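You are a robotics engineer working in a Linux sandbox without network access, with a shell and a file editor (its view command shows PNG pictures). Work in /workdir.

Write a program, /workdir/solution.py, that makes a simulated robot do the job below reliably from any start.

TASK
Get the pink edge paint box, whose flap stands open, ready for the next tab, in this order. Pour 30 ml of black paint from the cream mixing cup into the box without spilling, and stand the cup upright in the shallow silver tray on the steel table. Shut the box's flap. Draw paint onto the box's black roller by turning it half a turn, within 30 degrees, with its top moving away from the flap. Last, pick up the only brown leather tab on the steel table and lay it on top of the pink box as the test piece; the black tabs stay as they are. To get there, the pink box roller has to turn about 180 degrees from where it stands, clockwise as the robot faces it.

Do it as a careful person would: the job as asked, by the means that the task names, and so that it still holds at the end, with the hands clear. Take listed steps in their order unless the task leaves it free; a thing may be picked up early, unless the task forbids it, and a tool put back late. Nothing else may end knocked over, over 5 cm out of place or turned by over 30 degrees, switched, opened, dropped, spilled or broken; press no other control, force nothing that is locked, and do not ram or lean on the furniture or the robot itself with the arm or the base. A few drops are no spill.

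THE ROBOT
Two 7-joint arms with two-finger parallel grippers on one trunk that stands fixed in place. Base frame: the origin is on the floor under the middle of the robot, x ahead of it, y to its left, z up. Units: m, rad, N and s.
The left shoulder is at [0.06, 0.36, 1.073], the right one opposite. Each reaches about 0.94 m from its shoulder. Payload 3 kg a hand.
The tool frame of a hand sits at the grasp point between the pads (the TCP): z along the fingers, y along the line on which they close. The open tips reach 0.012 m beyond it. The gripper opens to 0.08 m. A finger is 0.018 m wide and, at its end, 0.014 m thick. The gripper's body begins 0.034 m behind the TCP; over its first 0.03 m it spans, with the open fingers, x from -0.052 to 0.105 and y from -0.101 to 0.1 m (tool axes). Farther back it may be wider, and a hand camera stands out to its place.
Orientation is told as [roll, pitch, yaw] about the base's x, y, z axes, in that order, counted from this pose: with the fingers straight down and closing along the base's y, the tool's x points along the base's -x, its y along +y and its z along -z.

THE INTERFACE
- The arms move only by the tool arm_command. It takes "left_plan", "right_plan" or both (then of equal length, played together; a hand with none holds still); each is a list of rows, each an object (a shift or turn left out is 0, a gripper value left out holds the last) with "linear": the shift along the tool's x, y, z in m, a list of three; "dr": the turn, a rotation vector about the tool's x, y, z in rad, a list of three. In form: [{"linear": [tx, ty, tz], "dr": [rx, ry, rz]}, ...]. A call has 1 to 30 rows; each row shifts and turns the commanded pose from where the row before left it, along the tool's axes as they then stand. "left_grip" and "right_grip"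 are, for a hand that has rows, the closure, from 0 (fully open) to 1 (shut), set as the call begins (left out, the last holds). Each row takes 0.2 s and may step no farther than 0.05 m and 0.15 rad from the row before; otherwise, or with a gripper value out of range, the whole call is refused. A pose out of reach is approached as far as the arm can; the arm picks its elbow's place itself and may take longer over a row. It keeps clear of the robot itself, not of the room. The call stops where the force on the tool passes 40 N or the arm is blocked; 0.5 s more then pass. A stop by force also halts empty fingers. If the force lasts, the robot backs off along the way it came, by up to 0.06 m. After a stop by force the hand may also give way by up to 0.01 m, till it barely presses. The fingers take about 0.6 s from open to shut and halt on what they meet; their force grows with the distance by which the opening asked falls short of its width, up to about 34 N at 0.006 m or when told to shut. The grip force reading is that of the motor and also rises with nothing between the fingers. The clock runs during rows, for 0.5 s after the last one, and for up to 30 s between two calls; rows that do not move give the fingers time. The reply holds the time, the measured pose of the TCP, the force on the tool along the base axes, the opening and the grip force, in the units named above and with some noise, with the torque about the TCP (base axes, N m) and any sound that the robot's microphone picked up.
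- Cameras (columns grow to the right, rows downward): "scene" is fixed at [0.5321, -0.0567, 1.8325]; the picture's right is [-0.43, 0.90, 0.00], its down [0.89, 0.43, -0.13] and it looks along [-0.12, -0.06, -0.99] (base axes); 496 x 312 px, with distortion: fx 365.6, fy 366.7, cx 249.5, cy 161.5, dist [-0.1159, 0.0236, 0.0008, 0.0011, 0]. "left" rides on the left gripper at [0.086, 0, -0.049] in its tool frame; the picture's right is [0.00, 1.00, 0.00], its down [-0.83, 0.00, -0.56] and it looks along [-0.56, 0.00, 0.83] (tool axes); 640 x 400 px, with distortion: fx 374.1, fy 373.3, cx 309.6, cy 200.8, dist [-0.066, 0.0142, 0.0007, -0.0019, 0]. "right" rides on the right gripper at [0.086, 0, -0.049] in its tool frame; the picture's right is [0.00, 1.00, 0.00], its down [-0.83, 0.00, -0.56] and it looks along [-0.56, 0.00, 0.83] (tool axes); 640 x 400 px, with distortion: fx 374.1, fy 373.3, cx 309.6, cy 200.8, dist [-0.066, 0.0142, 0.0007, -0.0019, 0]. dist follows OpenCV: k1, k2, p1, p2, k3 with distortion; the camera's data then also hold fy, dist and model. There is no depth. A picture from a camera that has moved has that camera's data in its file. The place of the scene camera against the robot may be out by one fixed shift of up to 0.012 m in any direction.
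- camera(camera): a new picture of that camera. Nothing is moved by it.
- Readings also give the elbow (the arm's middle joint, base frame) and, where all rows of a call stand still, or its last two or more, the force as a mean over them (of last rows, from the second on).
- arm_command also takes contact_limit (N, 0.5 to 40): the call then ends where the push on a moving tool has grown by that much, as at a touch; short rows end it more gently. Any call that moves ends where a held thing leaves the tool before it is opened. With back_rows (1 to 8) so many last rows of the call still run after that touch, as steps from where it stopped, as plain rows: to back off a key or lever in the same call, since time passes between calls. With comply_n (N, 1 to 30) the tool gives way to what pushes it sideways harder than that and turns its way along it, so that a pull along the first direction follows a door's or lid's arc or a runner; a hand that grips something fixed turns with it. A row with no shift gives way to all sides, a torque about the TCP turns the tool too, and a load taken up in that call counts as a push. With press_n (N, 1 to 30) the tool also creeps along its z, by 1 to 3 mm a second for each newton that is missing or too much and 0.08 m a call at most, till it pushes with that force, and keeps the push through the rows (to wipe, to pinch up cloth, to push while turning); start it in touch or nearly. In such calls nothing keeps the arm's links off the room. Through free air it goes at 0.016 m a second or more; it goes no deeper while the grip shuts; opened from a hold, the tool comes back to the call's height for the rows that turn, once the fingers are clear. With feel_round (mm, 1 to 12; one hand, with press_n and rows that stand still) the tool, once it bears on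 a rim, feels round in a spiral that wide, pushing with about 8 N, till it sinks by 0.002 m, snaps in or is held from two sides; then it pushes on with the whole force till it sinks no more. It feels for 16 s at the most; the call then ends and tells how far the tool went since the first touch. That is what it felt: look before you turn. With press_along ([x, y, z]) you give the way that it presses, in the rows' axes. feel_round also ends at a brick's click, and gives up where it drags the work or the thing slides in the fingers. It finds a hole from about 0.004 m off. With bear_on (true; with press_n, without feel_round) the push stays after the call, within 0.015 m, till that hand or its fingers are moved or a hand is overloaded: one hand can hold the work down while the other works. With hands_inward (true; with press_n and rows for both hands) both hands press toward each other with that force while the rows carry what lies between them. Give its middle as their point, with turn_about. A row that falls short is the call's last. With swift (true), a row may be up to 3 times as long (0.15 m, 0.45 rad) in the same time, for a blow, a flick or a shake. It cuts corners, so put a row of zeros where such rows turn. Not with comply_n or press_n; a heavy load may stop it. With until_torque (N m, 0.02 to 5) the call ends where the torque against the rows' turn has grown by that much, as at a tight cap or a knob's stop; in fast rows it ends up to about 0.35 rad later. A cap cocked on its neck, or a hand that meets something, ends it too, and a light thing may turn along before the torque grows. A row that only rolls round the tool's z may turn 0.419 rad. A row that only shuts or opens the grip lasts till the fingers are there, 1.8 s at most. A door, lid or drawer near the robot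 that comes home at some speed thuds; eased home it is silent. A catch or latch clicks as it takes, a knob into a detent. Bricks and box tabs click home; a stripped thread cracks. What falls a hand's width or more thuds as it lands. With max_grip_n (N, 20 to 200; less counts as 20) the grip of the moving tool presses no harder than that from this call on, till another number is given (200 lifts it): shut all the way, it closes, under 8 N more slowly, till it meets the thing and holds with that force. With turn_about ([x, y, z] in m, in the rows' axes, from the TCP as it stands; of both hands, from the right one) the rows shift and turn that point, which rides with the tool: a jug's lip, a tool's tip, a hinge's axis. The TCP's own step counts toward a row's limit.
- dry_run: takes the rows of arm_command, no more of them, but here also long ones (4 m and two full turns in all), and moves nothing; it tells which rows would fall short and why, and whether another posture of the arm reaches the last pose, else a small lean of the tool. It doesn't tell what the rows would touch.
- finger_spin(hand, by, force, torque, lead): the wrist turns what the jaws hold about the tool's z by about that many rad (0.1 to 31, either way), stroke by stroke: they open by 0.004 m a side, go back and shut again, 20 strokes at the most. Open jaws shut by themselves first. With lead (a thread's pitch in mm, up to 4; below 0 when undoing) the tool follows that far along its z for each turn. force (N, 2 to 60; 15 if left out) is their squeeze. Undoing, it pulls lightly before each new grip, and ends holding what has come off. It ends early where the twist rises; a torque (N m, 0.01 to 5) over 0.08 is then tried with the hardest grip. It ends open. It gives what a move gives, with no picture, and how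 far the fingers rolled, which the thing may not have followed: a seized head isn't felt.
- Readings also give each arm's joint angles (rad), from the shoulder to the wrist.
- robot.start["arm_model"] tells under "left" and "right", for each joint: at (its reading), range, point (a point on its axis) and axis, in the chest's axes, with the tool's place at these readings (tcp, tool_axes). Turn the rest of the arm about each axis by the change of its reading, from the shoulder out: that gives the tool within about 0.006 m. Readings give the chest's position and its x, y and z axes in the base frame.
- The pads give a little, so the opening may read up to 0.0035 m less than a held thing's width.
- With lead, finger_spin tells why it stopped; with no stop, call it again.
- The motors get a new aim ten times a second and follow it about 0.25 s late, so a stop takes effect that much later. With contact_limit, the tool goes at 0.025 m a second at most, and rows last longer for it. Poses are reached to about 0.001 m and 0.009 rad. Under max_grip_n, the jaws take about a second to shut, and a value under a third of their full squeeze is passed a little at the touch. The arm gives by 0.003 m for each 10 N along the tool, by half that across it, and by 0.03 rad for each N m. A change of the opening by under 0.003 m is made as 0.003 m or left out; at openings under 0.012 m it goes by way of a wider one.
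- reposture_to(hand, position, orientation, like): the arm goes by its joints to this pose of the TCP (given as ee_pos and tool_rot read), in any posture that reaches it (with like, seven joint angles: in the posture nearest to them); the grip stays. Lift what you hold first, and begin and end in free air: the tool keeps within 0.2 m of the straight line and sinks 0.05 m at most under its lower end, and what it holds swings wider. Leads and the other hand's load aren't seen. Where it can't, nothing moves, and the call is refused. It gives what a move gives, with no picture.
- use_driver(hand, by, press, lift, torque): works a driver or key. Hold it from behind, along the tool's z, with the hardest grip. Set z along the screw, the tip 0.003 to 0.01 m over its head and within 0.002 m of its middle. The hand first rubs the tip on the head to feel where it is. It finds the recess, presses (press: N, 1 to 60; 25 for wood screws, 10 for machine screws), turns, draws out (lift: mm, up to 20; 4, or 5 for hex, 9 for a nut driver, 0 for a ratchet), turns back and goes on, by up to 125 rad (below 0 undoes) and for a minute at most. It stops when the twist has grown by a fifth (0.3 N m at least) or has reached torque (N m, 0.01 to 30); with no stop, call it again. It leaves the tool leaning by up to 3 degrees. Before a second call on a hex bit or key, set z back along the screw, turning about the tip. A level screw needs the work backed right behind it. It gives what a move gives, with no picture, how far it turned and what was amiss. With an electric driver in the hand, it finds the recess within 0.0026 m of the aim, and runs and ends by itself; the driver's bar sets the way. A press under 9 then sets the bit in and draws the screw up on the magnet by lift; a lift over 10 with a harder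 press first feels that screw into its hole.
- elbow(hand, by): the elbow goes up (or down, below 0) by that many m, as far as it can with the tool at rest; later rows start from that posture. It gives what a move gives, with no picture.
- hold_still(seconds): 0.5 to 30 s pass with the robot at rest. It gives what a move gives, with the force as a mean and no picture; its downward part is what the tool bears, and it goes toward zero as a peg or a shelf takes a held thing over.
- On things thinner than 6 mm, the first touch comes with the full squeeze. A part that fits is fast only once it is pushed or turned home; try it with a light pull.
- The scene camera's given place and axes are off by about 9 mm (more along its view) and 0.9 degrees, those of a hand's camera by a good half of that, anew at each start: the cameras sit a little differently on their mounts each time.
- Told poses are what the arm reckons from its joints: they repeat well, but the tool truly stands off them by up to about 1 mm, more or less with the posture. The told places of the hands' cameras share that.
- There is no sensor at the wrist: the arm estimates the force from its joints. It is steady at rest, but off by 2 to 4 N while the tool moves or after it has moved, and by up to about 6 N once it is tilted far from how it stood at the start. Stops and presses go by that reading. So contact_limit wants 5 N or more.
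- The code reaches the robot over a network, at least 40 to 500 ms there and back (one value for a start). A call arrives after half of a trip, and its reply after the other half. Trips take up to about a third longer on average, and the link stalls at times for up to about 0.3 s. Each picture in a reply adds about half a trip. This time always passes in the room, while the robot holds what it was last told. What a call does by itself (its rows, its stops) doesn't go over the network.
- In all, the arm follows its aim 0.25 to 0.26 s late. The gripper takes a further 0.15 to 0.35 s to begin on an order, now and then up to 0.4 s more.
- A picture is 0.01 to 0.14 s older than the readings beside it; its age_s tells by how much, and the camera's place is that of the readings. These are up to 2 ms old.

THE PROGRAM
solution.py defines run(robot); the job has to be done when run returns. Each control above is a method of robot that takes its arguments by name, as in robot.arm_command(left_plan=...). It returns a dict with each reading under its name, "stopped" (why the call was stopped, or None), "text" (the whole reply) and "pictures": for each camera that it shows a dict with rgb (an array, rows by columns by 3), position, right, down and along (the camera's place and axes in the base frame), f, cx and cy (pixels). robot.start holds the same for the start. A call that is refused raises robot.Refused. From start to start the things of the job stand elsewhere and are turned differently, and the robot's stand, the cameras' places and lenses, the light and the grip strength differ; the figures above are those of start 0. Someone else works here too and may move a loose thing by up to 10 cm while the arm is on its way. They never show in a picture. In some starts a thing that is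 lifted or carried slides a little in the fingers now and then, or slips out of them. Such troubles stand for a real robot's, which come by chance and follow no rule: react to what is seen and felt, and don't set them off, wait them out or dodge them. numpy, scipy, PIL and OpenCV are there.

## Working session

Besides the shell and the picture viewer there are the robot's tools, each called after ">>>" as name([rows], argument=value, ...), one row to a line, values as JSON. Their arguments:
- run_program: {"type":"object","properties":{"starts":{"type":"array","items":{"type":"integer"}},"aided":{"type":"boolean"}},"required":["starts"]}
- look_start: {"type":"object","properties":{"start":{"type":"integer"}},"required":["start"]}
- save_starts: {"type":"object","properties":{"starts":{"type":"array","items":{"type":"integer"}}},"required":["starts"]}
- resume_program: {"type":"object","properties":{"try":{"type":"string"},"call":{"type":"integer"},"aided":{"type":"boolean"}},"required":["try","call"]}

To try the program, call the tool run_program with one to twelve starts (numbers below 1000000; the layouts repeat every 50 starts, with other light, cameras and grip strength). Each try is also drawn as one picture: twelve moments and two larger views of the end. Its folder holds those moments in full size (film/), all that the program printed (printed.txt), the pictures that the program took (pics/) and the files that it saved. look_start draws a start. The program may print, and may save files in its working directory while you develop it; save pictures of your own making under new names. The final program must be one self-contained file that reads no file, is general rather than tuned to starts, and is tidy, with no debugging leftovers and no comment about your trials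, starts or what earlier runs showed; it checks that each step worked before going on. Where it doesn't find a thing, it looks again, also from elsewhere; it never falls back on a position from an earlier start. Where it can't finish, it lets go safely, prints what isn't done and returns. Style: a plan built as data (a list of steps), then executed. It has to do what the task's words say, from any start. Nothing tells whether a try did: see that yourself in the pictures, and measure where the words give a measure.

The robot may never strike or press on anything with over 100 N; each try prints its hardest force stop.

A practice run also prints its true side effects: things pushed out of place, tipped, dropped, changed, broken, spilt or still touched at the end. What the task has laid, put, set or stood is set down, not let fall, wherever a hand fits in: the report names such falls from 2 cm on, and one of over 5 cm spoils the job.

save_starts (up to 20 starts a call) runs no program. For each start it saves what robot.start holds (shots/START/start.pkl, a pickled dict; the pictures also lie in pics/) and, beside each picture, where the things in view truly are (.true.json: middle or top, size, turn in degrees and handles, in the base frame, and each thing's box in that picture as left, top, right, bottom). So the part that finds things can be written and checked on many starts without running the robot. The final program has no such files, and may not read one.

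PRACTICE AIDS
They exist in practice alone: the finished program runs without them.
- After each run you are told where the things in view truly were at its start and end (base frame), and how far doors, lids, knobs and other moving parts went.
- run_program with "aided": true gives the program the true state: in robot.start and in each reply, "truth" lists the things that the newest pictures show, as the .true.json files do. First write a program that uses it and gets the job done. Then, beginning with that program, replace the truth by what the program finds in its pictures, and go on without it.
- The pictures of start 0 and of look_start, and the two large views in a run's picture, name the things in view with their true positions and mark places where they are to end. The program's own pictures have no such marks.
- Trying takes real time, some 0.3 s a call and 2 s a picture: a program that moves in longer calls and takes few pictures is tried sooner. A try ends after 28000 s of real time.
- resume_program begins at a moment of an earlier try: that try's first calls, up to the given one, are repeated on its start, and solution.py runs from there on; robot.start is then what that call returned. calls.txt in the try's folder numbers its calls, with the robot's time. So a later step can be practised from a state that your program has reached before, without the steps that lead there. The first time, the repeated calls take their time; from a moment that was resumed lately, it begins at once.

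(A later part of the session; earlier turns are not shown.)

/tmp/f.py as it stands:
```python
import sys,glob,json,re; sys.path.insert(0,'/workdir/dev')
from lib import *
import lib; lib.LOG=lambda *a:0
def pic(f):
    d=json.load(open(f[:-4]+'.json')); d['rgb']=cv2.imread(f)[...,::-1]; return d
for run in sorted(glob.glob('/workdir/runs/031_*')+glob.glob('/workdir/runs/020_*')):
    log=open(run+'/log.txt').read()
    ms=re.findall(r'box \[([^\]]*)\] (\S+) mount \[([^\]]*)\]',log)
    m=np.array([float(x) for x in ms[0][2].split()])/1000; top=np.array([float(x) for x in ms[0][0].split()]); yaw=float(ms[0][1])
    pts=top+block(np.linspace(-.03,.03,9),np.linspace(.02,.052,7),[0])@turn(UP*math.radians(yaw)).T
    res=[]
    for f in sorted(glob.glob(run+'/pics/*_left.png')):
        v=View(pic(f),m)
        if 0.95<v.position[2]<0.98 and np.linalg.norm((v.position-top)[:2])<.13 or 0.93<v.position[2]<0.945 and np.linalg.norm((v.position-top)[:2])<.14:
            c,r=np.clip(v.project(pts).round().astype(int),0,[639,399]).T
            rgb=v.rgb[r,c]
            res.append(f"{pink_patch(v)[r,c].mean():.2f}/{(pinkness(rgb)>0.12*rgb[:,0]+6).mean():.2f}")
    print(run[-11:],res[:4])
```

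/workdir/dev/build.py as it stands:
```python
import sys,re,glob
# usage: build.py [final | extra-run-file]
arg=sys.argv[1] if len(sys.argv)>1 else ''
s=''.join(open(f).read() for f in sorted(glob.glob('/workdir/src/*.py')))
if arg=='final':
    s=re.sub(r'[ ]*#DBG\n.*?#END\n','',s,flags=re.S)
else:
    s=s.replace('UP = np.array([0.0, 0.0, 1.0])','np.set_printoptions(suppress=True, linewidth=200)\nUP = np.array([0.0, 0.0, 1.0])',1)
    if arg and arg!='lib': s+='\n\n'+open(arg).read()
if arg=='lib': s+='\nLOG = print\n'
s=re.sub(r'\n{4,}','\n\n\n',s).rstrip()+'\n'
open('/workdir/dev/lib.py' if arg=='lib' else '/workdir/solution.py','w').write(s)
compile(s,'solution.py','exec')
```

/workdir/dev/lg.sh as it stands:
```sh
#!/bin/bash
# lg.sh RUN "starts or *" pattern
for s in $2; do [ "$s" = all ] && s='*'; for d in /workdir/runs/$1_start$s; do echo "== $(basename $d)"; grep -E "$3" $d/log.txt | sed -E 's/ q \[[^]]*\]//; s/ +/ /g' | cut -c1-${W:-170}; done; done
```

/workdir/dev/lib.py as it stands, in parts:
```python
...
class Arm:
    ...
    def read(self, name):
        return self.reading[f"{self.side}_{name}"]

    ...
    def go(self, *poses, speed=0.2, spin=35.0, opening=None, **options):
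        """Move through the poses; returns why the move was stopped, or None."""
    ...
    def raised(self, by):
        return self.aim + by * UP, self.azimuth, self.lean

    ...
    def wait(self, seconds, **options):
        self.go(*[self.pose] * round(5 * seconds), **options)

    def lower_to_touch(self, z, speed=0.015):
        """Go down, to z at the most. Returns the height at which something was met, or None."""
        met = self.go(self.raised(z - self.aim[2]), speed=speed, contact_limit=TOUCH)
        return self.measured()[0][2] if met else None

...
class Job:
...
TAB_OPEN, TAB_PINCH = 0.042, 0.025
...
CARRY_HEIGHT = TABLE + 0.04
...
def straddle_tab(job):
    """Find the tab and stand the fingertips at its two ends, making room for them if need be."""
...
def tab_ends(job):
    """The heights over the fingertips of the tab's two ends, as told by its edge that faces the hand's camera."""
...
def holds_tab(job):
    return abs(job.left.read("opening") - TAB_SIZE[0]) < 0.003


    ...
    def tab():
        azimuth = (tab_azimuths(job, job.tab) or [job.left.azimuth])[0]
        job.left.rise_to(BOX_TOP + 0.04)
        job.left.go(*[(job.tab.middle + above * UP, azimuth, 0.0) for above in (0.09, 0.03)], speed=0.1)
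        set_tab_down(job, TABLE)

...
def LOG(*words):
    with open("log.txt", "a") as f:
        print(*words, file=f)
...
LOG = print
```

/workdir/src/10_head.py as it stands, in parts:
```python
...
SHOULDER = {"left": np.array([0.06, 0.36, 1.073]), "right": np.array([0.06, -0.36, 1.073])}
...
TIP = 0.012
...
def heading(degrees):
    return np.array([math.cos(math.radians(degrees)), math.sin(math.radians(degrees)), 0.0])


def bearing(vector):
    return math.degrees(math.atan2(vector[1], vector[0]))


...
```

View /workdir/dev/pinch_views.png

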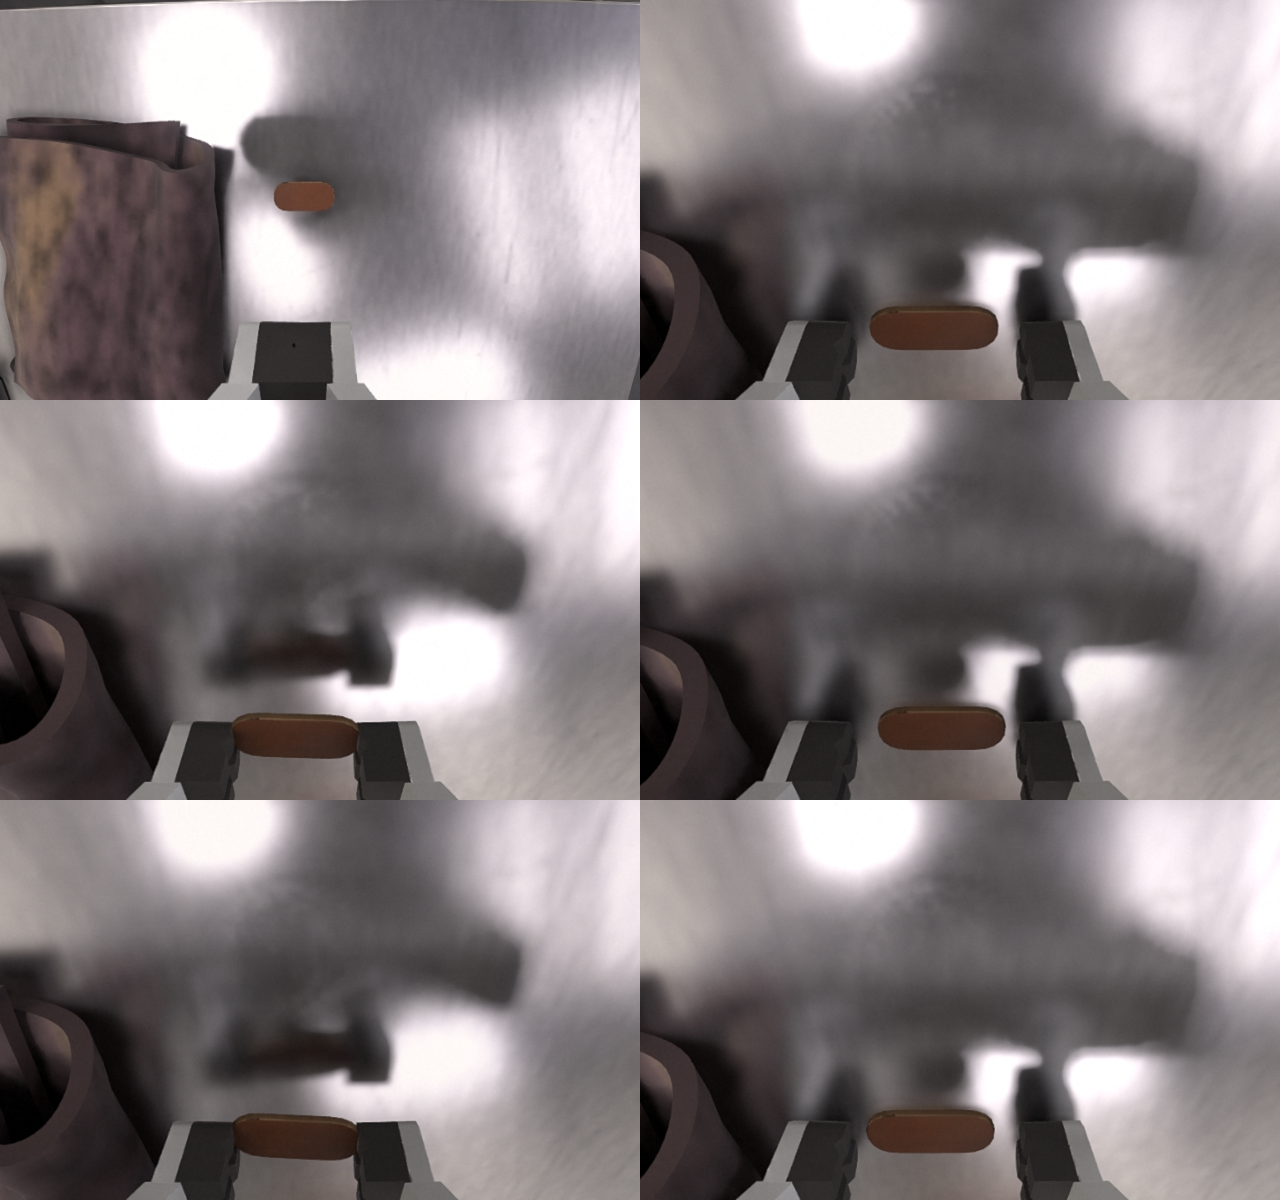

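```bash
cd /workdir && for f in x_pinch2 x_pinch3 x_hold2 x_drag x_drop; do echo "#### $f"; cat dev/$f.py | grep -v "^$" | head -60; done; W=130 bash dev/lg.sh 045 all "  hold" | head -44; grep -h "V " runs/036_*/log.txt | head; cat runs/036_*/printed.txt | head -5; grep -c . runs/036_*/log.txt
```

```text
#### x_pinch2
def edge(view):
    """height over the fingertips of the tab's two ends, from the top edge of its picture"""
    rgb = view.rgb
    b = brownness(gaussian_filter(rgb, (.7, .7, 0)))
    cx = view.middle[0]; out = []
    for c in (cx - 35, cx + 35):
        col = b[330:, int(c) - 6:int(c) + 6].mean(1)
        hi = col[-4:].mean(); lo = np.median(col[:15])
        i = len(col) - 1
        while i > 0 and col[i] > lo + .35 * (hi - lo): i -= 1
        out.append(330 + i + (lo + .35 * (hi - lo) - col[i]) / (col[min(i + 1, len(col) - 1)] - col[i] + 1e-9))
    return out
def run(robot):
    job = Job(robot); arm = job.left
    survey_left(job)
    tab = look_for_tab(job, [])
    for n in range(3):
        arm.reach(tab_grasp(arm, tab, 0.06), opening=.043, max_grip_n=20)
        seen = brown_tabs(arm.look(), tab.middle, 0.12)
        tab = seen[0] if seen else look_for_tab(job, [tab.middle])
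        arm.reach(tab_grasp(arm, tab, 0.06), tab_grasp(arm, tab, 0.003), speed=0.08)
        met = arm.lower_to_touch(TABLE + TIP - 0.004, speed=0.005)
        arm.go(arm.raised(.0001))
        arm.wait(1, opening=0)
        arm.go(arm.raised(0.008), speed=0.02)
        v = arm.look(); e0 = np.array(edge(v))
        out = f"V{n} {st(job, arm)} {e0.round(1)}"
        p = arm.pose
        moves = {'w': lambda: arm.wait(2), 'slow': lambda: arm.go((p[0] + [0, .04, 0], p[1], 0), p, speed=.04),
                 'spin': lambda: arm.go((p[0], p[1] + 35, 0), p), 'up': lambda: arm.go((p[0] + [0, 0, .04], p[1], 0), p, speed=.15),
                 'x': lambda: arm.go((p[0] + [.05, 0, 0], p[1], 0), p, speed=.15), 'y': lambda: arm.go((p[0] + [0, .05, 0], p[1], 0), p, speed=.15)}
        for k in list(moves) * 2:
            moves[k]()
            if arm.read('opening') < .028: out += f' {k} LOST'; break
            e = np.array(edge(arm.look())); out += f" {k}{(e - e0)[0]:+.1f}{(e - e0)[1]:+.1f}"; e0 = e
        LOG('V', out, st(job, arm))
        arm.go(p); arm.go(arm.raised(-0.007 * ('LOST' not in out)), speed=.02); arm.wait(1.0, opening=.043); arm.go(arm.raised(.02))
        if 'LOST' in out: tab = look_for_tab(job, [tab.middle])
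#### x_pinch3
def tt(arm):
    t = [t for t in arm.reading['truth'] if t['name'] == 'leather tab']
    p, ax = arm.measured()
    return min(t, key=lambda t: np.linalg.norm(np.array(t['centre']) - p))
def run(robot):
    job = Job(robot); arm = job.left
    survey_left(job)
    tab = look_for_tab(job, [])
    arm.reach(tab_grasp(arm, tab, 0.06), opening=.045); arm.look()
    arm.reach(tab_grasp(arm, tab, 0.003), speed=0.08)
    z0 = arm.lower_to_touch(TABLE + TIP - 0.004, speed=0.005)
    arm.go(arm.raised(.0003)); z0 = arm.measured()[0][2]
    res = {v: [] for v in VARIANTS}
    for k in range(N):
        for v in VARIANTS:
            dz, grip, wide, dx, dy, dyaw, roll = v
            t = tt(arm)
            for _ in range(3):
                if abs(t['tilt'] - 90) > 80: break
                arm.go(arm.raised(.012)); q = arm.pose; y = arm.aim_axes[:, 1]
                arm.go((q[0] + .03 * y, *q[1:]), (q[0] - .0 * y, *q[1:]), speed=.05); arm.go(arm.raised(.02)); t = tt(arm)
                arm.go(tab_grasp(arm, Flat(np.array(t['centre']), t['yaw']), 0.02)); t = tt(arm)
            p, az, ln = tab_grasp(arm, Flat(np.array(t['centre']), t['yaw']), 0)
            p = p + hand_axes(az, 0) @ [dx / 1000, dy / 1000, 0]; p[2] = z0 + dz / 1000
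            arm.go((p + .001 * UP, az + dyaw, 0.), opening=wide / 1000, max_grip_n=grip)
            arm.go((p, az + dyaw, 0.), (p, az + dyaw, 0.))
            arm.wait(0.6, opening=0)
            t = tt(arm); tilt = min(t['tilt'], 180 - t['tilt'])
            h = 1000 * (t['centre'][2] - TABLE)
            res[v].append(f"{h:.0f}/{tilt}" if arm.read('opening') > .028 and arm.read('opening') < .033 else f"x{1000 * arm.read('opening'):.0f}:{tilt}")
            arm.wait(0.4, opening=.045)
    for v in VARIANTS: LOG('V', v, ' '.join(res[v]))
N = 12
VARIANTS = [(0, 20, 43, 4, 0, 0, 0), (0, 200, 43, 4, 0, 0, 0), (0, 20, 43, -4, 0, 0, 0), (0, 200, 43, -4, 0, 0, 0), (0, 20, 43, 7, 0, 0, 0), (0, 20, 43, -7, 0, 0, 0),
  (0, 20, 43, 0, 0, 10, 0), (0, 20, 43, 0, 0, 0, 0), (0, 20, 43, 0, 1, 0, 0)]
#### x_hold2
def truth_in_hand(job):
    arm = job.left
    things = [t for t in arm.pic.get("truth") or [] if t["name"] == "leather tab"]
    tip = arm.measured()[0] - TIP * UP
    if not things:
        return "none"
    t = min(things, key=lambda t: np.linalg.norm(np.array(t["centre"]) - tip))
    rel = hand_axes(arm.azimuth, 0.0).T @ (np.array(t["centre"]) - tip) * [1000, 1000, -1000]
    return f"{rel[0]:.0f},{rel[2]:.0f} t{t.get('tilt')}"
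def look(self):
    self.pic = self.robot.camera(camera=self.side)
    return View(self.pic["pictures"][self.side], self.mount)
Arm.look = look
def hold_test(job):
    arm = job.left
    for k in range(32):
        variant = 'BCDE'[(k + k // 4) % 4]
        if k % 4 == 0 or not kept:
            straddle_tab(job)
            place, azimuth, lean = arm.raised(0.0001)
            job.tab_ahead = (job.tab.middle - place) @ heading(azimuth)
        arm.go((place + (0.0, 0.001, -0.001, 0.0)[k % 4] * heading(azimuth + 90), azimuth, lean))
        if variant == 'D':
            arm.wait(1.0, opening=0.0300, max_grip_n=200)
        else:
            arm.wait(1.0, opening=TAB_PINCH, max_grip_n=200)
            if variant == 'B':
                arm.wait(1.0, opening=TAB_PINCH, max_grip_n=20)
            else:
                arm.wait(1.0, opening={'C': 0.0295, 'E': 0.0304}[variant])
        arm.go(arm.raised(0.011), speed=0.03)
        kept = holds_tab(job)
        line = f"  hold {variant} F{arm.read('gripper_force')} "
        if kept:
            ends = tab_ends(job)
            line += f"{np.sort(1000 * ends).round(1)} {arm.read('opening')}"
            home, t0 = arm.pose, arm.reading["time"]
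            a, b = (home[0] + [0.02, 0.01, 0.008], home[1] - 10, 0.0), (home[0] + [-0.01, 0.01, 0.003], home[1] + 10, 0.0)
            for _ in range(2):
                arm.go(*[a, b] * 3, home, speed=0.06, spin=30)
                if not holds_tab(job):
                    kept = False
                    line += f" | DROP after {arm.reading['time'] - t0:.1f}"
                    break
            if kept:
                ends = tab_ends(job)
                line += f" | {np.sort(1000 * ends).round(1)} {arm.read('opening')} "
                arm.lower_to_touch(place[2] + 0.0007)
        else:
            line += "missed"
        LOG(line)
        arm.wait(0.6, opening=TAB_OPEN)
PLAN = [PLAN[0], ("hold", hold_test, 3)]
#### x_drag
def drag_test(job):
    arm = job.left
    for lean, way in ((25.0, [0.0, 0.04, 0]), (25.0, [0.04, 0, 0]), (25.0, [-0.04, 0, 0]), (0.0, [0, -0.04, 0]), (10.0, [0, 0.04, 0])):
        sight_tab(job)
        start = job.tab.middle.copy()
        azimuth = (tab_azimuths(job, job.tab) or [180.0])[0]
        def toe(above):
            return job.tab.middle + [0, 0, above] - hand_axes(azimuth, lean) @ [-HALF_FINGER if lean else 0, 0, TIP], azimuth, lean
        arm.reach(toe(0.07), opening=0.0)
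        arm.go(toe(0.004), contact_limit=TOUCH + 2)
        z = arm.lower_to_touch(toe(-0.006)[0][2], speed=0.004)
        LOG("  free touch", z and round(z - toe(0)[0][2], 4))
        arm.go((arm.aim + way - 0.001 * UP, azimuth, lean), speed=0.03)
        arm.go(arm.raised(0.02), speed=0.04)
        job.tab = replace(job.tab, middle=job.tab.middle + way)
        yaw = job.tab.yaw
        sight_tab(job)
        LOG("  free dragged lean", lean, way, (job.tab.middle - start).round(4), round(yaw), round(job.tab.yaw))
PLAN = [PLAN[0], ("drag", drag_test, 1)]
#### x_drop
def dropper(offset):
    def step(job):
        arm = job.left
        if not holds_tab(job):
            pick_up_tab(job)
        arm.rise_to(0.83)
        place = np.array([*(job.box.top[:2] + offset), 0.83])
        az = easy_azimuth(place)
        arm.reach((place, az, 0.0), speed=0.15)
        arm.wait(1.0, opening=TAB_OPEN)
        arm.rise_to(0.9)
        LOG("  free DROPPED at", place.round(3))
    return step
PLAN = [PLAN[0], PLAN[1], ("watch", lambda job: watch_box(job, job.right), 1), PLAN[5],
        ("drop on rag", dropper([0.08, 0.33]), 2), ("drop near box", dropper([-0.01, 0.125]), 3),
        ("drop on pile", dropper([0.2, 0.16]), 3), PLAN[7]]
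== 045_start26
 hold B F19.3 [2.3 4.7] 0.03 | DROP after 2.6
 hold C F5.4 [0.8 2.9] 0.0308 | [1. 3.1] 0.0308 
 hold D F4.0 [2.9 4.7] 0.0308 | [3.7 5.2] 0.031 
 hold E F1.8 [0.4 3.1] 0.031 | [0.5 3.2] 0.031 
 hold C F5.1 [4. 4.3] 0.0312 | [1.6 2.2] 0.031 
 hold D F4.2 [-1.6 -1.3] 0.0312 | [-7.3 1. ] 0.03 
 hold E F2.4 [ 9.3 11.4] 0.031 | [-0.7 -0.1] 0.0304 
 hold B F0.0 missed
 hold D F3.6 [3.5 4.1] 0.0312 | [3.2 4.1] 0.0312 
 hold E F0.9 [-1. 6.4] 0.0308 | [-5.7 5.2] 0.0308 
 hold B F0.0 missed
 hold C F4.7 [3.6 5.4] 0.031 | [4.2 5.7] 0.031 
 hold E F1.2 [0.3 7.7] 0.0306 | [0.4 7.8] 0.0306 
 hold B F19.5 [2.1 8.3] 0.0298 | DROP after 3.8
 hold C F32.1 [0.7 7.2] 0.0296 | [0.1 6.9] 0.0296 
 hold D F0.2 [-2.4 11.2] 0.0296 | [-20.1 26. ] 0.0296 
 hold B F18.9 [1.6 6.3] 0.03 | [1.3 6. ] 0.03 
 hold C F0.1 [-1.1 2.4] 0.0292 | [-2.9 2.1] 0.0292 
 hold D F0.0 [-5.5 -3.4] 0.0296 | [-4.9 -2.8] 0.0296 
 hold E F0.2 [-4.9 -3.7] 0.0308 | [-5.3 -4.4] 0.0308 
 hold C F5.3 [0.7 5.4] 0.0306 | [1. 5.4] 0.0306 
 hold D F3.8 [-0.3 2.4] 0.0308 | [-0. 2.4] 0.0308 
 hold E F0.0 [-6.8 11.5] 0.0298 | [6.6 8.1] 0.0298 
 hold B F0.0 missed
 hold D F3.4 [1.2 1.5] 0.0312 | [1.1 1.4] 0.0312 
 hold E F0.1 [-0.1 7.9] 0.0308 | [-2.9 8.9] 0.0308 
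 hold B F0.1 missed
 hold C F5.0 [1.6 2.8] 0.031 | [-0.2 0.7] 0.031 
 hold E F2.9 [-0.1 1.7] 0.0312 | [-0.2 1.3] 0.0312 
 hold B F19.1 [0.5 4.3] 0.03 | [0.4 4.2] 0.03 
 hold C F0.1 [-5.7 13.5] 0.0292 | [-20.5 25.3] 0.0292 
 hold D F0.1 [-18.1 22.3] 0.0304 | [-21.1 26.4] 0.0304 
== 045_start47
 hold B F17.3 [4.3 4.3] 0.0304 | [2.4 2.7] 0.0304 
 hold C F27.7 [2.9 8.5] 0.0298 | [2.8 8.1] 0.0298 
 hold D F0.0 [ 8.2 12.3] 0.0298 | [-10.5 20.2] 0.0298 
 hold E F2.6 [1.3 7.5] 0.0307 | [0.8 7. ] 0.0307 
 hold C F4.7 [3. 6.1] 0.0307 | [3.9 7.4] 0.0291 
 hold D F0.0 [ 7.4 11.5] 0.0301 | [3.4 3.7] 0.0301 
 hold E F0.1 [2.1 9.5] 0.0301 | [4. 9.] 0.0301 
 hold B F0.1 missed
 hold D F3.2 [2.6 5.7] 0.031 | [2.4 5.1] 0.031 
 hold E F0.1 [-17.8 25. ] 0.0307 | [-21.6 27.4] 0.0307 
Trying to pinches: the brown tab is not to be seen.
Not done: pinches.
Trying to pinches: the brown tab is not to be seen.
Not done: pinches.
runs/036_start3/log.txt:110
runs/036_start34/log.txt:63
```

```bash
cd /workdir && W=130 bash dev/lg.sh 042 all "free" ; cat > dev/x_hold5.py <<'E'

def hold_test(job):
    arm, kept = job.left, False
    home = None
    for k in range(14):
        straddle_tab(job)
        home = job.tab.middle if home is None else home
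        if np.linalg.norm(job.tab.middle - home) > 0.08 and job.tab.middle[1] < home[1]:
            LOG("  hold far", job.tab.middle.round(3))
            return
        place, azimuth, lean = arm.raised(0.0001)
        job.tab_ahead = (job.tab.middle - place) @ heading(azimuth)
        for again in (0, 1):
            arm.go((place, azimuth, lean))
            lying = np.clip(tab_ends(job).mean(), -0.001, 0.0015)
            arm.wait(1.0, opening=TAB_PINCH, max_grip_n=200)
            arm.go(arm.raised(0.011), speed=0.03)
            kept = holds_tab(job)
            line = f"  hold {again} "
            if kept:
                ends = np.sort(1000 * (tab_ends(job) - lying))
                line += f"ends {ends[0]:.1f} {ends[1]:.1f} {arm.read('opening')}"
                back = arm.pose
                up = arm.raised(CARRY_HEIGHT + TIP - arm.aim[2])
                easy = bearing(place - SHOULDER["left"]) + 135
                arm.go(up, (up[0] + [0.16, 0.02, 0.02], azimuth + math.copysign(40, easy - azimuth), 0.0), up, back, speed=0.22, spin=42)
                kept = holds_tab(job)
                if kept:
                    ends = np.sort(1000 * (tab_ends(job) - lying))
                    line += f" after {ends[0]:.1f} {ends[1]:.1f}"
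                    arm.lower_to_touch(place[2] + 0.0007)
                else:
                    line += " DROP"
            else:
                line += f"missed {arm.read('opening')}"
            LOG(line)
            arm.wait(0.6, opening=TAB_OPEN, max_grip_n=200)
            if not kept:
                break

PLAN = [PLAN[0], ("hold", hold_test, 1)]
E
python dev/build.py dev/x_hold5.py; cat > dev/t_hold5.py <<'E'
import glob,re,sys,numpy as np,collections
S=collections.defaultdict(lambda:[0,0])
for r in sys.argv[1:]:
  for f in sorted(glob.glob(f'/workdir/runs/{r}_*/log.txt')):
    out=[];last=None;pend=None
    for l in open(f):
        if l.startswith('  tab '):
            p=np.array(re.search(r'\[([^\]]*)\]',l)[1].split(),float)
            if pend: out[-1]+=f'({100*np.linalg.norm(p-last):.0f})'; pend=None
            last=p
        m=re.match(r'  hold (\w+) (ends (\S+) (\S+)|missed)',l)
        if not m: continue
        if m[2]=='missed': c='x'
        else:
            a,b=float(m[3]),float(m[4]); c='s' if b-a>3 else 'G' if a>2.4 else 'l'
        d='DROP' in l; S[m[1],c][0]+=1; S[m[1],c][1]+=d; out.append(c+'!'*d); pend=d or c=='x'
    print(f.split('/')[-2],' '.join(out), open(f[:-7]+'printed.txt').read().strip().split('\n')[0][-40:])
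for k in sorted(S): print(k,S[k])
E
```

```text
== 042_start1
 free touch 0.0001
 free dragged lean 25.0 [0.0, 0.04, 0] [ 0.0028 0.0152 -0. ] 96 103
 free touch 0.0001
 free dragged lean 25.0 [0.04, 0, 0] [ 0.0007 0.0002 -0. ] 103 102
 free touch 0.0002
 free dragged lean 25.0 [-0.04, 0, 0] [-0.0003 -0. -0. ] 103 102
 free touch 0.0002
 free dragged lean 0.0 [0, -0.04, 0] [ 0.0007 -0.007 0. ] 102 103
 free touch 0.0004
 free dragged lean 10.0 [0, 0.04, 0] [ 0.002 0.02 -0. ] 103 104
```

>>> run_program(starts=[2,17,21,26,27,31,35,47], aided=true)

```text
start 2: the program ran to its end; ended at 299 s after 238 calls; force stops 0; side effects: brown tab was dropped, not set down; leather tab was let fall 5 cm into its place; picture: runs/063_start2/film.png
truly, at the start (base frame, m): mixing cup middle [0.556, -0.136, 0.795], turned 88.0 degrees; edge paint box middle [0.41, -0.094, 0.788], turned -95.0 degrees; drying tray middle [0.75, -0.145, 0.758], turned 0.0 degrees; pink paint box flap middle [0.41, -0.095, 0.838], turned to 115.0 degrees (shut 0.0, open 115.0); pink box roller middle [0.408, -0.124, 0.794], turned to 0.0 degrees (shut 0.0, open 360.0); leather tab middle [0.491, 0.347, 0.751], turned -144.0 degrees; leather tab middle [0.534, -0.064, 0.753], turned -30.0 degrees; round bamboo stand middle [0.424, -0.099, 0.759], turned -90.0 degrees; leather tab middle [0.641, -0.057, 0.764], turned 36.0 degrees; leather tab middle [0.642, -0.063, 0.76], turned 22.0 degrees; leather tab middle [0.523, -0.046, 0.759], turned -12.0 degrees; leather tab middle [0.51, -0.044, 0.761], turned 11.0 degrees; leather tab middle [0.61, -0.057, 0.754], turned 63.0 degrees; leather tab middle [0.543, -0.047, 0.754], turned -25.0 degrees; leather tab middle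 [0.52, -0.053, 0.753], turned 18.0 degrees; leather tab middle [0.589, -0.055, 0.751], turned -28.0 degrees
truly, at the end (base frame, m): mixing cup middle [0.556, -0.136, 0.795], turned 88.0 degrees; edge paint box middle [0.41, -0.094, 0.788], turned -95.0 degrees; drying tray middle [0.75, -0.145, 0.758], turned 0.0 degrees; pink paint box flap middle [0.41, -0.095, 0.838], turned to 115.0 degrees (shut 0.0, open 115.0); pink box roller middle [0.408, -0.124, 0.794], turned to 0.0 degrees (shut 0.0, open 360.0); leather tab middle [0.682, 0.316, 0.751], turned 144.0 degrees; leather tab middle [0.704, 0.187, 0.752], turned -19.0 degrees; leather tab middle [0.689, 0.176, 0.758], turned -51.0 degrees; leather tab middle [0.688, 0.175, 0.754], turned -52.0 degrees; leather tab middle [0.716, 0.174, 0.756], turned -36.0 degrees; leather tab middle [0.707, 0.165, 0.752], turned -55.0 degrees; leather tab middle [0.725, 0.169, 0.754], turned 8.0 degrees; leather tab middle [0.672, 0.162, 0.756], turned -4.0 degrees; leather tab middle [0.734, 0.171, 0.757], turned -33.0 degrees; leather tab middle [0.733, 0.161, 0.752], turned 18.0 degrees; leather tab middle [0.68, 0.151, 0.754], turned 22.0 degrees
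truly, parts that move: pink paint box flap turns from 0 (shut) to 115 (open) degrees: 115 at the start, 115 to 115 on the way, 115 at the end; pink box roller turns from 0 (shut) to 360 (open) degrees: 0 at the start, 0 to 0 on the way, 0 at the end
Done.

start 17: the program ran to its end; ended at 219 s after 180 calls; force stops 0; side effects: none; picture: runs/063_start17/film.png
truly, at the start (base frame, m): mixing cup middle [0.6, -0.203, 0.795], turned 68.0 degrees; edge paint box middle [0.41, -0.144, 0.788], turned -95.0 degrees; drying tray middle [0.75, -0.195, 0.758], turned 0.0 degrees; pink paint box flap middle [0.41, -0.145, 0.838], turned to 115.0 degrees (shut 0.0, open 115.0); pink box roller middle [0.408, -0.174, 0.794], turned to 0.0 degrees (shut 0.0, open 360.0); leather tab middle [0.516, 0.306, 0.751], turned 119.0 degrees; round bamboo stand middle [0.424, -0.149, 0.759], turned -90.0 degrees; leather tab middle [0.569, 0.092, 0.758], turned 1.0 degrees; leather tab middle [0.549, 0.126, 0.751], turned -45.0 degrees; leather tab middle [0.566, 0.082, 0.756], turned -33.0 degrees; wiping rag middle [0.486, 0.193, 0.76], its own corners [[0.407, 0.237, 0.759], [0.412, 0.141, 0.762], [0.56, 0.12, 0.757], [0.552, 0.213, 0.76]], 39% lying open; leather tab middle [0.559, 0.073, 0.757], turned 5.0 degrees; leather tab middle [0.595, 0.08, 0.758], turned -39.0 degrees; leather tab middle [0.576, 0.096, 0.753], turned 3.0 degrees; leather tab middle [0.532, 0.08, 0.754], turned 33.0 degrees; leather tab middle [0.566, 0.076, 0.754], turned 3.0 degrees
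truly, at the end (base frame, m): mixing cup middle [0.6, -0.203, 0.795], turned 68.0 degrees; edge paint box middle [0.41, -0.144, 0.788], turned -95.0 degrees; drying tray middle [0.75, -0.195, 0.758], turned 0.0 degrees; pink paint box flap middle [0.41, -0.145, 0.838], turned to 115.0 degrees (shut 0.0, open 115.0); pink box roller middle [0.408, -0.174, 0.794], turned to 0.0 degrees (shut 0.0, open 360.0); leather tab middle [0.86, 0.365, 0.751], turned 120.0 degrees; wiping rag middle [0.486, 0.193, 0.76], its own corners [[0.407, 0.237, 0.759], [0.412, 0.141, 0.762], [0.56, 0.12, 0.757], [0.552, 0.213, 0.76]], 39% lying open; leather tab middle [0.549, 0.126, 0.751], turned -45.0 degrees; leather tab middle [0.489, 0.077, 0.751], turned -40.0 degrees; leather tab middle [0.569, 0.092, 0.758], turned 1.0 degrees
truly, parts that move: pink paint box flap turns from 0 (shut) to 115 (open) degrees: 115 at the start, 115 to 115 on the way, 115 at the end; pink box roller turns from 0 (shut) to 360 (open) degrees: 0 at the start, 0 to 0 on the way, 0 at the end
Trying to hold: the brown tab is not to be seen.
Not done: hold.

start 21: the program ran to its end; ended at 100 s after 64 calls; force stops 0; side effects: brown tab was dropped, not set down; leather tab was let fall 5 cm into its place; picture: runs/063_start21/film.png
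truly, at the start (base frame, m): mixing cup middle [0.612, -0.133, 0.795], turned 84.0 degrees; edge paint box middle [0.46, -0.094, 0.788], turned -95.0 degrees; drying tray middle [0.8, -0.145, 0.758], turned 0.0 degrees; pink paint box flap middle [0.46, -0.095, 0.838], turned to 115.0 degrees (shut 0.0, open 115.0); pink box roller middle [0.458, -0.124, 0.794], turned to 0.0 degrees (shut 0.0, open 360.0); leather tab middle [0.482, 0.322, 0.751], turned 33.0 degrees; leather tab middle [0.539, 0.127, 0.751], turned -40.0 degrees; leather tab middle [0.547, 0.114, 0.753], turned -79.0 degrees; leather tab middle [0.47, 0.103, 0.751], turned -68.0 degrees; leather tab middle [0.447, 0.114, 0.751], turned -66.0 degrees; leather tab middle [0.578, 0.083, 0.761], turned 74.0 degrees; leather tab middle [0.57, 0.125, 0.752], turned 75.0 degrees; wiping rag middle [0.536, 0.243, 0.76], its own corners [[0.457, 0.287, 0.759], [0.462, 0.191, 0.762], [0.61, 0.17, 0.757], [0.602, 0.263, 0.76]], 39% lying open; leather tab middle [0.582, 0.13, 0.754], turned 33.0 degrees; leather tab middle [0.562, 0.058, 0.761], turned -64.0 degrees; leather tab middle [0.541, 0.055, 0.758], turned 54.0 degrees
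truly, at the end (base frame, m): mixing cup middle [0.612, -0.133, 0.795], turned 84.0 degrees; edge paint box middle [0.46, -0.094, 0.788], turned -95.0 degrees; drying tray middle [0.8, -0.145, 0.758], turned 0.0 degrees; pink paint box flap middle [0.46, -0.095, 0.838], turned to 115.0 degrees (shut 0.0, open 115.0); pink box roller middle [0.458, -0.124, 0.794], turned to 0.0 degrees (shut 0.0, open 360.0); leather tab middle [0.586, 0.327, 0.751], turned 130.0 degrees; wiping rag middle [0.536, 0.243, 0.76], its own corners [[0.458, 0.288, 0.759], [0.462, 0.191, 0.762], [0.611, 0.171, 0.757], [0.603, 0.263, 0.759]], 40% lying open; leather tab middle [0.599, 0.175, 0.751], turned -45.0 degrees; leather tab middle [0.447, 0.114, 0.751], turned -66.0 degrees; leather tab middle [0.539, 0.127, 0.751], turned -40.0 degrees; leather tab middle [0.424, 0.107, 0.751], turned -88.0 degrees; leather tab middle [0.47, 0.103, 0.751], turned -68.0 degrees; leather tab middle [0.547, 0.114, 0.753], turned -79.0 degrees; leather tab middle [0.582, 0.13, 0.754], turned 33.0 degrees; leather tab middle [0.57, 0.125, 0.752], turned 75.0 degrees; leather tab middle [0.619, 0.142, 0.758], turned 1.0 degrees
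truly, parts that move: pink paint box flap turns from 0 (shut) to 115 (open) degrees: 115 at the start, 115 to 115 on the way, 115 at the end; pink box roller turns from 0 (shut) to 360 (open) degrees: 0 at the start, 0 to 0 on the way, 0 at the end
Trying to hold: the fingers find no room round the tab.
Not done: hold.

start 26: the program ran to its end; ended at 321 s after 245 calls; force stops 0; side effects: none; picture: runs/063_start26/film.png
truly, at the start (base frame, m): mixing cup middle [0.59, -0.18, 0.795], turned -90.0 degrees; edge paint box middle [0.41, -0.144, 0.788], turned -95.0 degrees; drying tray middle [0.75, -0.195, 0.758], turned 0.0 degrees; pink paint box flap middle [0.41, -0.145, 0.838], turned to 115.0 degrees (shut 0.0, open 115.0); pink box roller middle [0.408, -0.174, 0.794], turned to 0.0 degrees (shut 0.0, open 360.0); leather tab middle [0.448, 0.297, 0.751], turned 89.0 degrees; leather tab middle [0.42, 0.053, 0.751], turned -68.0 degrees; leather tab middle [0.397, 0.064, 0.751], turned -66.0 degrees; leather tab middle [0.374, 0.057, 0.751], turned -88.0 degrees; leather tab middle [0.471, -0.025, 0.76], turned -30.0 degrees; leather tab middle [0.491, 0.005, 0.758], turned 54.0 degrees; leather tab middle [0.39, -0.018, 0.751], turned -58.0 degrees; leather tab middle [0.476, -0.002, 0.754], turned 37.0 degrees; leather tab middle [0.512, 0.008, 0.761], turned -64.0 degrees; leather tab middle [0.482, -0.026, 0.758], turned 3.0 degrees; leather tab middle [0.497, 0.064, 0.753], turned -79.0 degrees
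truly, at the end (base frame, m): mixing cup middle [0.59, -0.18, 0.795], turned -90.0 degrees; edge paint box middle [0.41, -0.144, 0.788], turned -95.0 degrees; drying tray middle [0.75, -0.195, 0.758], turned 0.0 degrees; pink paint box flap middle [0.41, -0.145, 0.838], turned to 115.0 degrees (shut 0.0, open 115.0); pink box roller middle [0.408, -0.174, 0.794], turned to 0.0 degrees (shut 0.0, open 360.0); leather tab middle [0.861, 0.315, 0.751], turned 57.0 degrees; wiping rag middle [0.485, 0.193, 0.76], its own corners [[0.406, 0.237, 0.759], [0.412, 0.139, 0.761], [0.56, 0.122, 0.757], [0.552, 0.213, 0.759]], 40% lying open; leather tab middle [0.549, 0.125, 0.751], turned -45.0 degrees; leather tab middle [0.489, 0.077, 0.751], turned -40.0 degrees; leather tab middle [0.569, 0.092, 0.758], turned 1.0 degrees
truly, parts that move: pink paint box flap turns from 0 (shut) to 115 (open) degrees: 115 at the start, 115 to 115 on the way, 115 at the end; pink box roller turns from 0 (shut) to 360 (open) degrees: 0 at the start, 0 to 0 on the way, 0 at the end
Trying to hold: the tab does not stay in its place.
Not done: hold.

start 27: the program ran to its end; ended at 449 s after 337 calls; force stops 1, the hardest at 40 N; side effects: none; picture: runs/063_start27/film.png
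truly, at the start (base frame, m): mixing cup middle [0.55, -0.263, 0.795], turned -116.0 degrees; edge paint box middle [0.36, -0.194, 0.788], turned -95.0 degrees; drying tray middle [0.7, -0.245, 0.758], turned 0.0 degrees; pink paint box flap middle [0.36, -0.195, 0.838], turned to 115.0 degrees (shut 0.0, open 115.0); pink box roller middle [0.358, -0.224, 0.794], turned to 0.0 degrees (shut 0.0, open 360.0); leather tab middle [0.39, 0.302, 0.751], turned -163.0 degrees; leather tab middle [0.346, 0.014, 0.751], turned -66.0 degrees; leather tab middle [0.324, 0.007, 0.751], turned -88.0 degrees; leather tab middle [0.37, 0.003, 0.751], turned -68.0 degrees; leather tab middle [0.34, -0.068, 0.751], turned -58.0 degrees; leather tab middle [0.439, 0.028, 0.751], turned -40.0 degrees; leather tab middle [0.447, 0.014, 0.753], turned -79.0 degrees; leather tab middle [0.421, -0.075, 0.76], turned -30.0 degrees; leather tab middle [0.441, -0.044, 0.758], turned 54.0 degrees; leather tab middle [0.426, -0.052, 0.754], turned 37.0 degrees; leather tab middle [0.462, -0.042, 0.761], turned -64.0 degrees
truly, at the end (base frame, m): mixing cup middle [0.55, -0.263, 0.795], turned -116.0 degrees; edge paint box middle [0.36, -0.194, 0.788], turned -95.0 degrees; drying tray middle [0.7, -0.245, 0.758], turned 0.0 degrees; pink paint box flap middle [0.36, -0.195, 0.838], turned to 115.0 degrees (shut 0.0, open 115.0); pink box roller middle [0.358, -0.224, 0.794], turned to 0.0 degrees (shut 0.0, open 360.0); leather tab middle [0.365, 0.314, 0.751], turned -11.0 degrees; wiping rag middle [0.436, 0.143, 0.76], its own corners [[0.357, 0.187, 0.759], [0.362, 0.091, 0.762], [0.51, 0.07, 0.757], [0.502, 0.163, 0.76]], 39% lying open; leather tab middle [0.346, 0.014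, 0.751], turned -66.0 degrees; leather tab middle [0.482, 0.03, 0.754], turned 33.0 degrees; leather tab middle [0.324, 0.007, 0.751], turned -88.0 degrees; leather tab middle [0.37, 0.003, 0.751], turned -68.0 degrees; leather tab middle [0.447, 0.014, 0.753], turned -79.0 degrees; leather tab middle [0.519, 0.042, 0.758], turned 1.0 degrees; leather tab middle [0.509, 0.023, 0.757], turned 5.0 degrees; leather tab middle [0.465, 0.002, 0.751], turned -96.0 degrees; leather tab middle [0.545, 0.03, 0.758], turned -39.0 degrees
truly, parts that move: pink paint box flap turns from 0 (shut) to 115 (open) degrees: 115 at the start, 115 to 115 on the way, 115 at the end; pink box roller turns from 0 (shut) to 360 (open) degrees: 0 at the start, 0 to 0 on the way, 0 at the end
Done.

start 31: the program ran to its end; ended at 133 s after 67 calls; force stops 0; side effects: brown tab was dropped, not set down; leather tab was let fall 5 cm into its place; picture: runs/063_start31/film.png
truly, at the start (base frame, m): mixing cup middle [0.571, -0.198, 0.795], turned 138.0 degrees; edge paint box middle [0.41, -0.144, 0.788], turned -95.0 degrees; drying tray middle [0.75, -0.195, 0.758], turned 0.0 degrees; pink paint box flap middle [0.41, -0.145, 0.838], turned to 115.0 degrees (shut 0.0, open 115.0); pink box roller middle [0.408, -0.174, 0.794], turned to 0.0 degrees (shut 0.0, open 360.0); leather tab middle [0.367, 0.289, 0.751], turned 162.0 degrees; leather tab middle [0.528, 0.033, 0.761], turned 74.0 degrees; leather tab middle [0.512, 0.008, 0.761], turned -64.0 degrees; leather tab middle [0.535, 0.01, 0.763], turned 6.0 degrees; leather tab middle [0.497, 0.064, 0.753], turned -79.0 degrees; leather tab middle [0.491, 0.005, 0.758], turned 54.0 degrees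; leather tab middle [0.538, 0.025, 0.759], turned -56.0 degrees; leather tab middle [0.529, 0.016, 0.758], turned 43.0 degrees; leather tab middle [0.489, 0.077, 0.751], turned -40.0 degrees; leather tab middle [0.508, 0.002, 0.756], turned 25.0 degrees; leather tab middle [0.52, 0.075, 0.752], turned 75.0 degrees
truly, at the end (base frame, m): mixing cup middle [0.571, -0.198, 0.795], turned 138.0 degrees; edge paint box middle [0.41, -0.144, 0.788], turned -95.0 degrees; drying tray middle [0.75, -0.195, 0.758], turned 0.0 degrees; pink paint box flap middle [0.41, -0.145, 0.838], turned to 115.0 degrees (shut 0.0, open 115.0); pink box roller middle [0.408, -0.174, 0.794], turned to 0.0 degrees (shut 0.0, open 360.0); leather tab middle [0.507, 0.284, 0.751], turned -5.0 degrees; wiping rag middle [0.486, 0.193, 0.76], its own corners [[0.408, 0.238, 0.759], [0.412, 0.141, 0.762], [0.56, 0.12, 0.757], [0.552, 0.212, 0.759]], 40% lying open; leather tab middle [0.569, 0.092, 0.758], turned 1.0 degrees; leather tab middle [0.532, 0.08, 0.754], turned 33.0 degrees; leather tab middle [0.52, 0.075, 0.752], turned 75.0 degrees; leather tab middle [0.559, 0.073, 0.757], turned 5.0 degrees; leather tab middle [0.497, 0.064, 0.753], turned -79.0 degrees; leather tab middle [0.595, 0.08, 0.758], turned -39.0 degrees; leather tab middle [0.622, 0.09, 0.758], turned -68.0 degrees; leather tab middle [0.644, 0.098, 0.754], turned 14.0 degrees; leather tab middle [0.515, 0.052, 0.751], turned -96.0 degrees
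truly, parts that move: pink paint box flap turns from 0 (shut) to 115 (open) degrees: 115 at the start, 115 to 115 on the way, 115 at the end; pink box roller turns from 0 (shut) to 360 (open) degrees: 0 at the start, 0 to 0 on the way, 0 at the end
Done.

start 35: the program ran to its end; ended at 426 s after 342 calls; force stops 0; side effects: none; picture: runs/063_start35/film.png
truly, at the start (base frame, m): mixing cup middle [0.596, -0.202, 0.795], turned -60.0 degrees; edge paint box middle [0.41, -0.144, 0.788], turned -95.0 degrees; drying tray middle [0.75, -0.195, 0.758], turned 0.0 degrees; pink paint box flap middle [0.41, -0.145, 0.838], turned to 115.0 degrees (shut 0.0, open 115.0); pink box roller middle [0.408, -0.174, 0.794], turned to 0.0 degrees (shut 0.0, open 360.0); leather tab middle [0.447, 0.323, 0.751], turned -168.0 degrees; leather tab middle [0.374, 0.057, 0.751], turned -88.0 degrees; round bamboo stand middle [0.424, -0.149, 0.759], turned -90.0 degrees; leather tab middle [0.397, 0.064, 0.751], turned -66.0 degrees; leather tab middle [0.39, -0.018, 0.751], turned -58.0 degrees; leather tab middle [0.42, 0.053, 0.751], turned -68.0 degrees; leather tab middle [0.534, -0.114, 0.753], turned -30.0 degrees; leather tab middle [0.51, -0.094, 0.761], turned 11.0 degrees; leather tab middle [0.523, -0.096, 0.759], turned -12.0 degrees; leather tab middle [0.471, -0.025, 0.76], turned -30.0 degrees; leather tab middle [0.52, -0.103, 0.753], turned 18.0 degrees
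truly, at the end (base frame, m): mixing cup middle [0.596, -0.202, 0.795], turned -60.0 degrees; edge paint box middle [0.41, -0.144, 0.788], turned -95.0 degrees; drying tray middle [0.75, -0.195, 0.758], turned 0.0 degrees; pink paint box flap middle [0.41, -0.145, 0.838], turned to 115.0 degrees (shut 0.0, open 115.0); pink box roller middle [0.408, -0.174, 0.794], turned to 0.0 degrees (shut 0.0, open 360.0); leather tab middle [0.644, 0.452, 0.751], turned -133.0 degrees; wiping rag middle [0.486, 0.193, 0.76], its own corners [[0.407, 0.237, 0.759], [0.412, 0.141, 0.762], [0.56, 0.12, 0.757], [0.552, 0.213, 0.76]], 39% lying open; leather tab middle [0.689, 0.126, 0.758], turned -51.0 degrees; leather tab middle [0.672, 0.112, 0.756], turned -4.0 degrees; leather tab middle [0.734, 0.121, 0.757], turned -33.0 degrees; leather tab middle [0.692, 0.101, 0.759], turned 30.0 degrees; leather tab middle [0.644, 0.098, 0.754], turned 14.0 degrees; leather tab middle [0.622, 0.09, 0.758], turned -68.0 degrees; leather tab middle [0.569, 0.092, 0.758], turned 1.0 degrees; leather tab middle [0.731, 0.09, 0.757], turned -89.0 degrees; leather tab middle [0.734, 0.091, 0.755], turned 36.0 degrees
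truly, parts that move: pink paint box flap turns from 0 (shut) to 115 (open) degrees: 115 at the start, 115 to 115 on the way, 115 at the end; pink box roller turns from 0 (shut) to 360 (open) degrees: 0 at the start, 0 to 0 on the way, 0 at the end
Done.

start 47: the program ran to its end; ended at 228 s after 175 calls; force stops 0; side effects: leather tab was let fall 5 cm into its place; picture: runs/063_start47/film.png
truly, at the start (base frame, m): mixing cup middle [0.622, -0.196, 0.795], turned -54.0 degrees; edge paint box middle [0.46, -0.144, 0.788], turned -95.0 degrees; drying tray middle [0.8, -0.195, 0.758], turned 0.0 degrees; pink paint box flap middle [0.46, -0.145, 0.838], turned to 115.0 degrees (shut 0.0, open 115.0); pink box roller middle [0.458, -0.174, 0.794], turned to 0.0 degrees (shut 0.0, open 360.0); leather tab middle [0.546, 0.345, 0.751], turned 39.0 degrees; leather tab middle [0.47, 0.053, 0.751], turned -68.0 degrees; leather tab middle [0.447, 0.064, 0.751], turned -66.0 degrees; leather tab middle [0.424, 0.057, 0.751], turned -88.0 degrees; leather tab middle [0.539, 0.077, 0.751], turned -40.0 degrees; leather tab middle [0.547, 0.064, 0.753], turned -79.0 degrees; leather tab middle [0.541, 0.005, 0.758], turned 54.0 degrees; leather tab middle [0.562, 0.008, 0.761], turned -64.0 degrees; leather tab middle [0.578, 0.033, 0.761], turned 74.0 degrees; leather tab middle [0.526, -0.002, 0.754], turned 37.0 degrees; leather tab middle [0.521, -0.025, 0.76], turned -30.0 degrees
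truly, at the end (base frame, m): mixing cup middle [0.622, -0.196, 0.795], turned -54.0 degrees; edge paint box middle [0.46, -0.144, 0.788], turned -95.0 degrees; drying tray middle [0.8, -0.195, 0.758], turned 0.0 degrees; pink paint box flap middle [0.46, -0.145, 0.838], turned to 115.0 degrees (shut 0.0, open 115.0); pink box roller middle [0.458, -0.174, 0.794], turned to 0.0 degrees (shut 0.0, open 360.0); leather tab middle [0.7, 0.34, 0.751], turned 33.0 degrees; leather tab middle [0.739, 0.126, 0.758], turned -51.0 degrees; wiping rag middle [0.536, 0.193, 0.76], its own corners [[0.457, 0.237, 0.759], [0.462, 0.141, 0.762], [0.61, 0.12, 0.757], [0.602, 0.213, 0.76]], 39% lying open; leather tab middle [0.766, 0.124, 0.756], turned -36.0 degrees; leather tab middle [0.722, 0.112, 0.756], turned -4.0 degrees; leather tab middle [0.784, 0.121, 0.757], turned -33.0 degrees; leather tab middle [0.599, 0.126, 0.751], turned -45.0 degrees; leather tab middle [0.742, 0.101, 0.759], turned 30.0 degrees; leather tab middle [0.694, 0.098, 0.754], turned 14.0 degrees; leather tab middle [0.672, 0.09, 0.758], turned -68.0 degrees; leather tab middle [0.745, 0.083, 0.757], turned -15.0 degrees
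truly, parts that move: pink paint box flap turns from 0 (shut) to 115 (open) degrees: 115 at the start, 115 to 115 on the way, 115 at the end; pink box roller turns from 0 (shut) to 360 (open) degrees: 0 at the start, 0 to 0 on the way, 0 at the end
Done.
```

```bash
cd /workdir && python dev/t_hold5.py 063
```

```text
063_start17 l s!(10) G G l!(6) s s l!(6) s!(9) G x o hold: the brown tab is not to be seen.
063_start2 s s l s s!(7) G l G l G G l s!(5) s!(0) l l l l!(10) Done.
063_start21 l l!(10)  the fingers find no room round the tab.
063_start26 G G G s G s!(3) s s!(12) l l l G G l!(14) s!(3) G x old: the tab does not stay in its place.
063_start27 G s s s l s s s l l l s l l l G l G s s x(3) l s l l l l Done.
063_start31 s!(14) Done.
063_start35 l l l s!(12) l!(6) l G G l l l!(8) l l G G G l l l G l l s G l!(4) l l Done.
063_start47 G l!(11) l!(0) s l l G l l l l l l!(4) Done.
('0', 'G') [17, 0]
('0', 'l') [33, 4]
('0', 's') [12, 5]
('0', 'x') [1, 0]
('1', 'G') [9, 0]
('1', 'l') [25, 7]
('1', 's') [17, 5]
('1', 'x') [2, 0]
```

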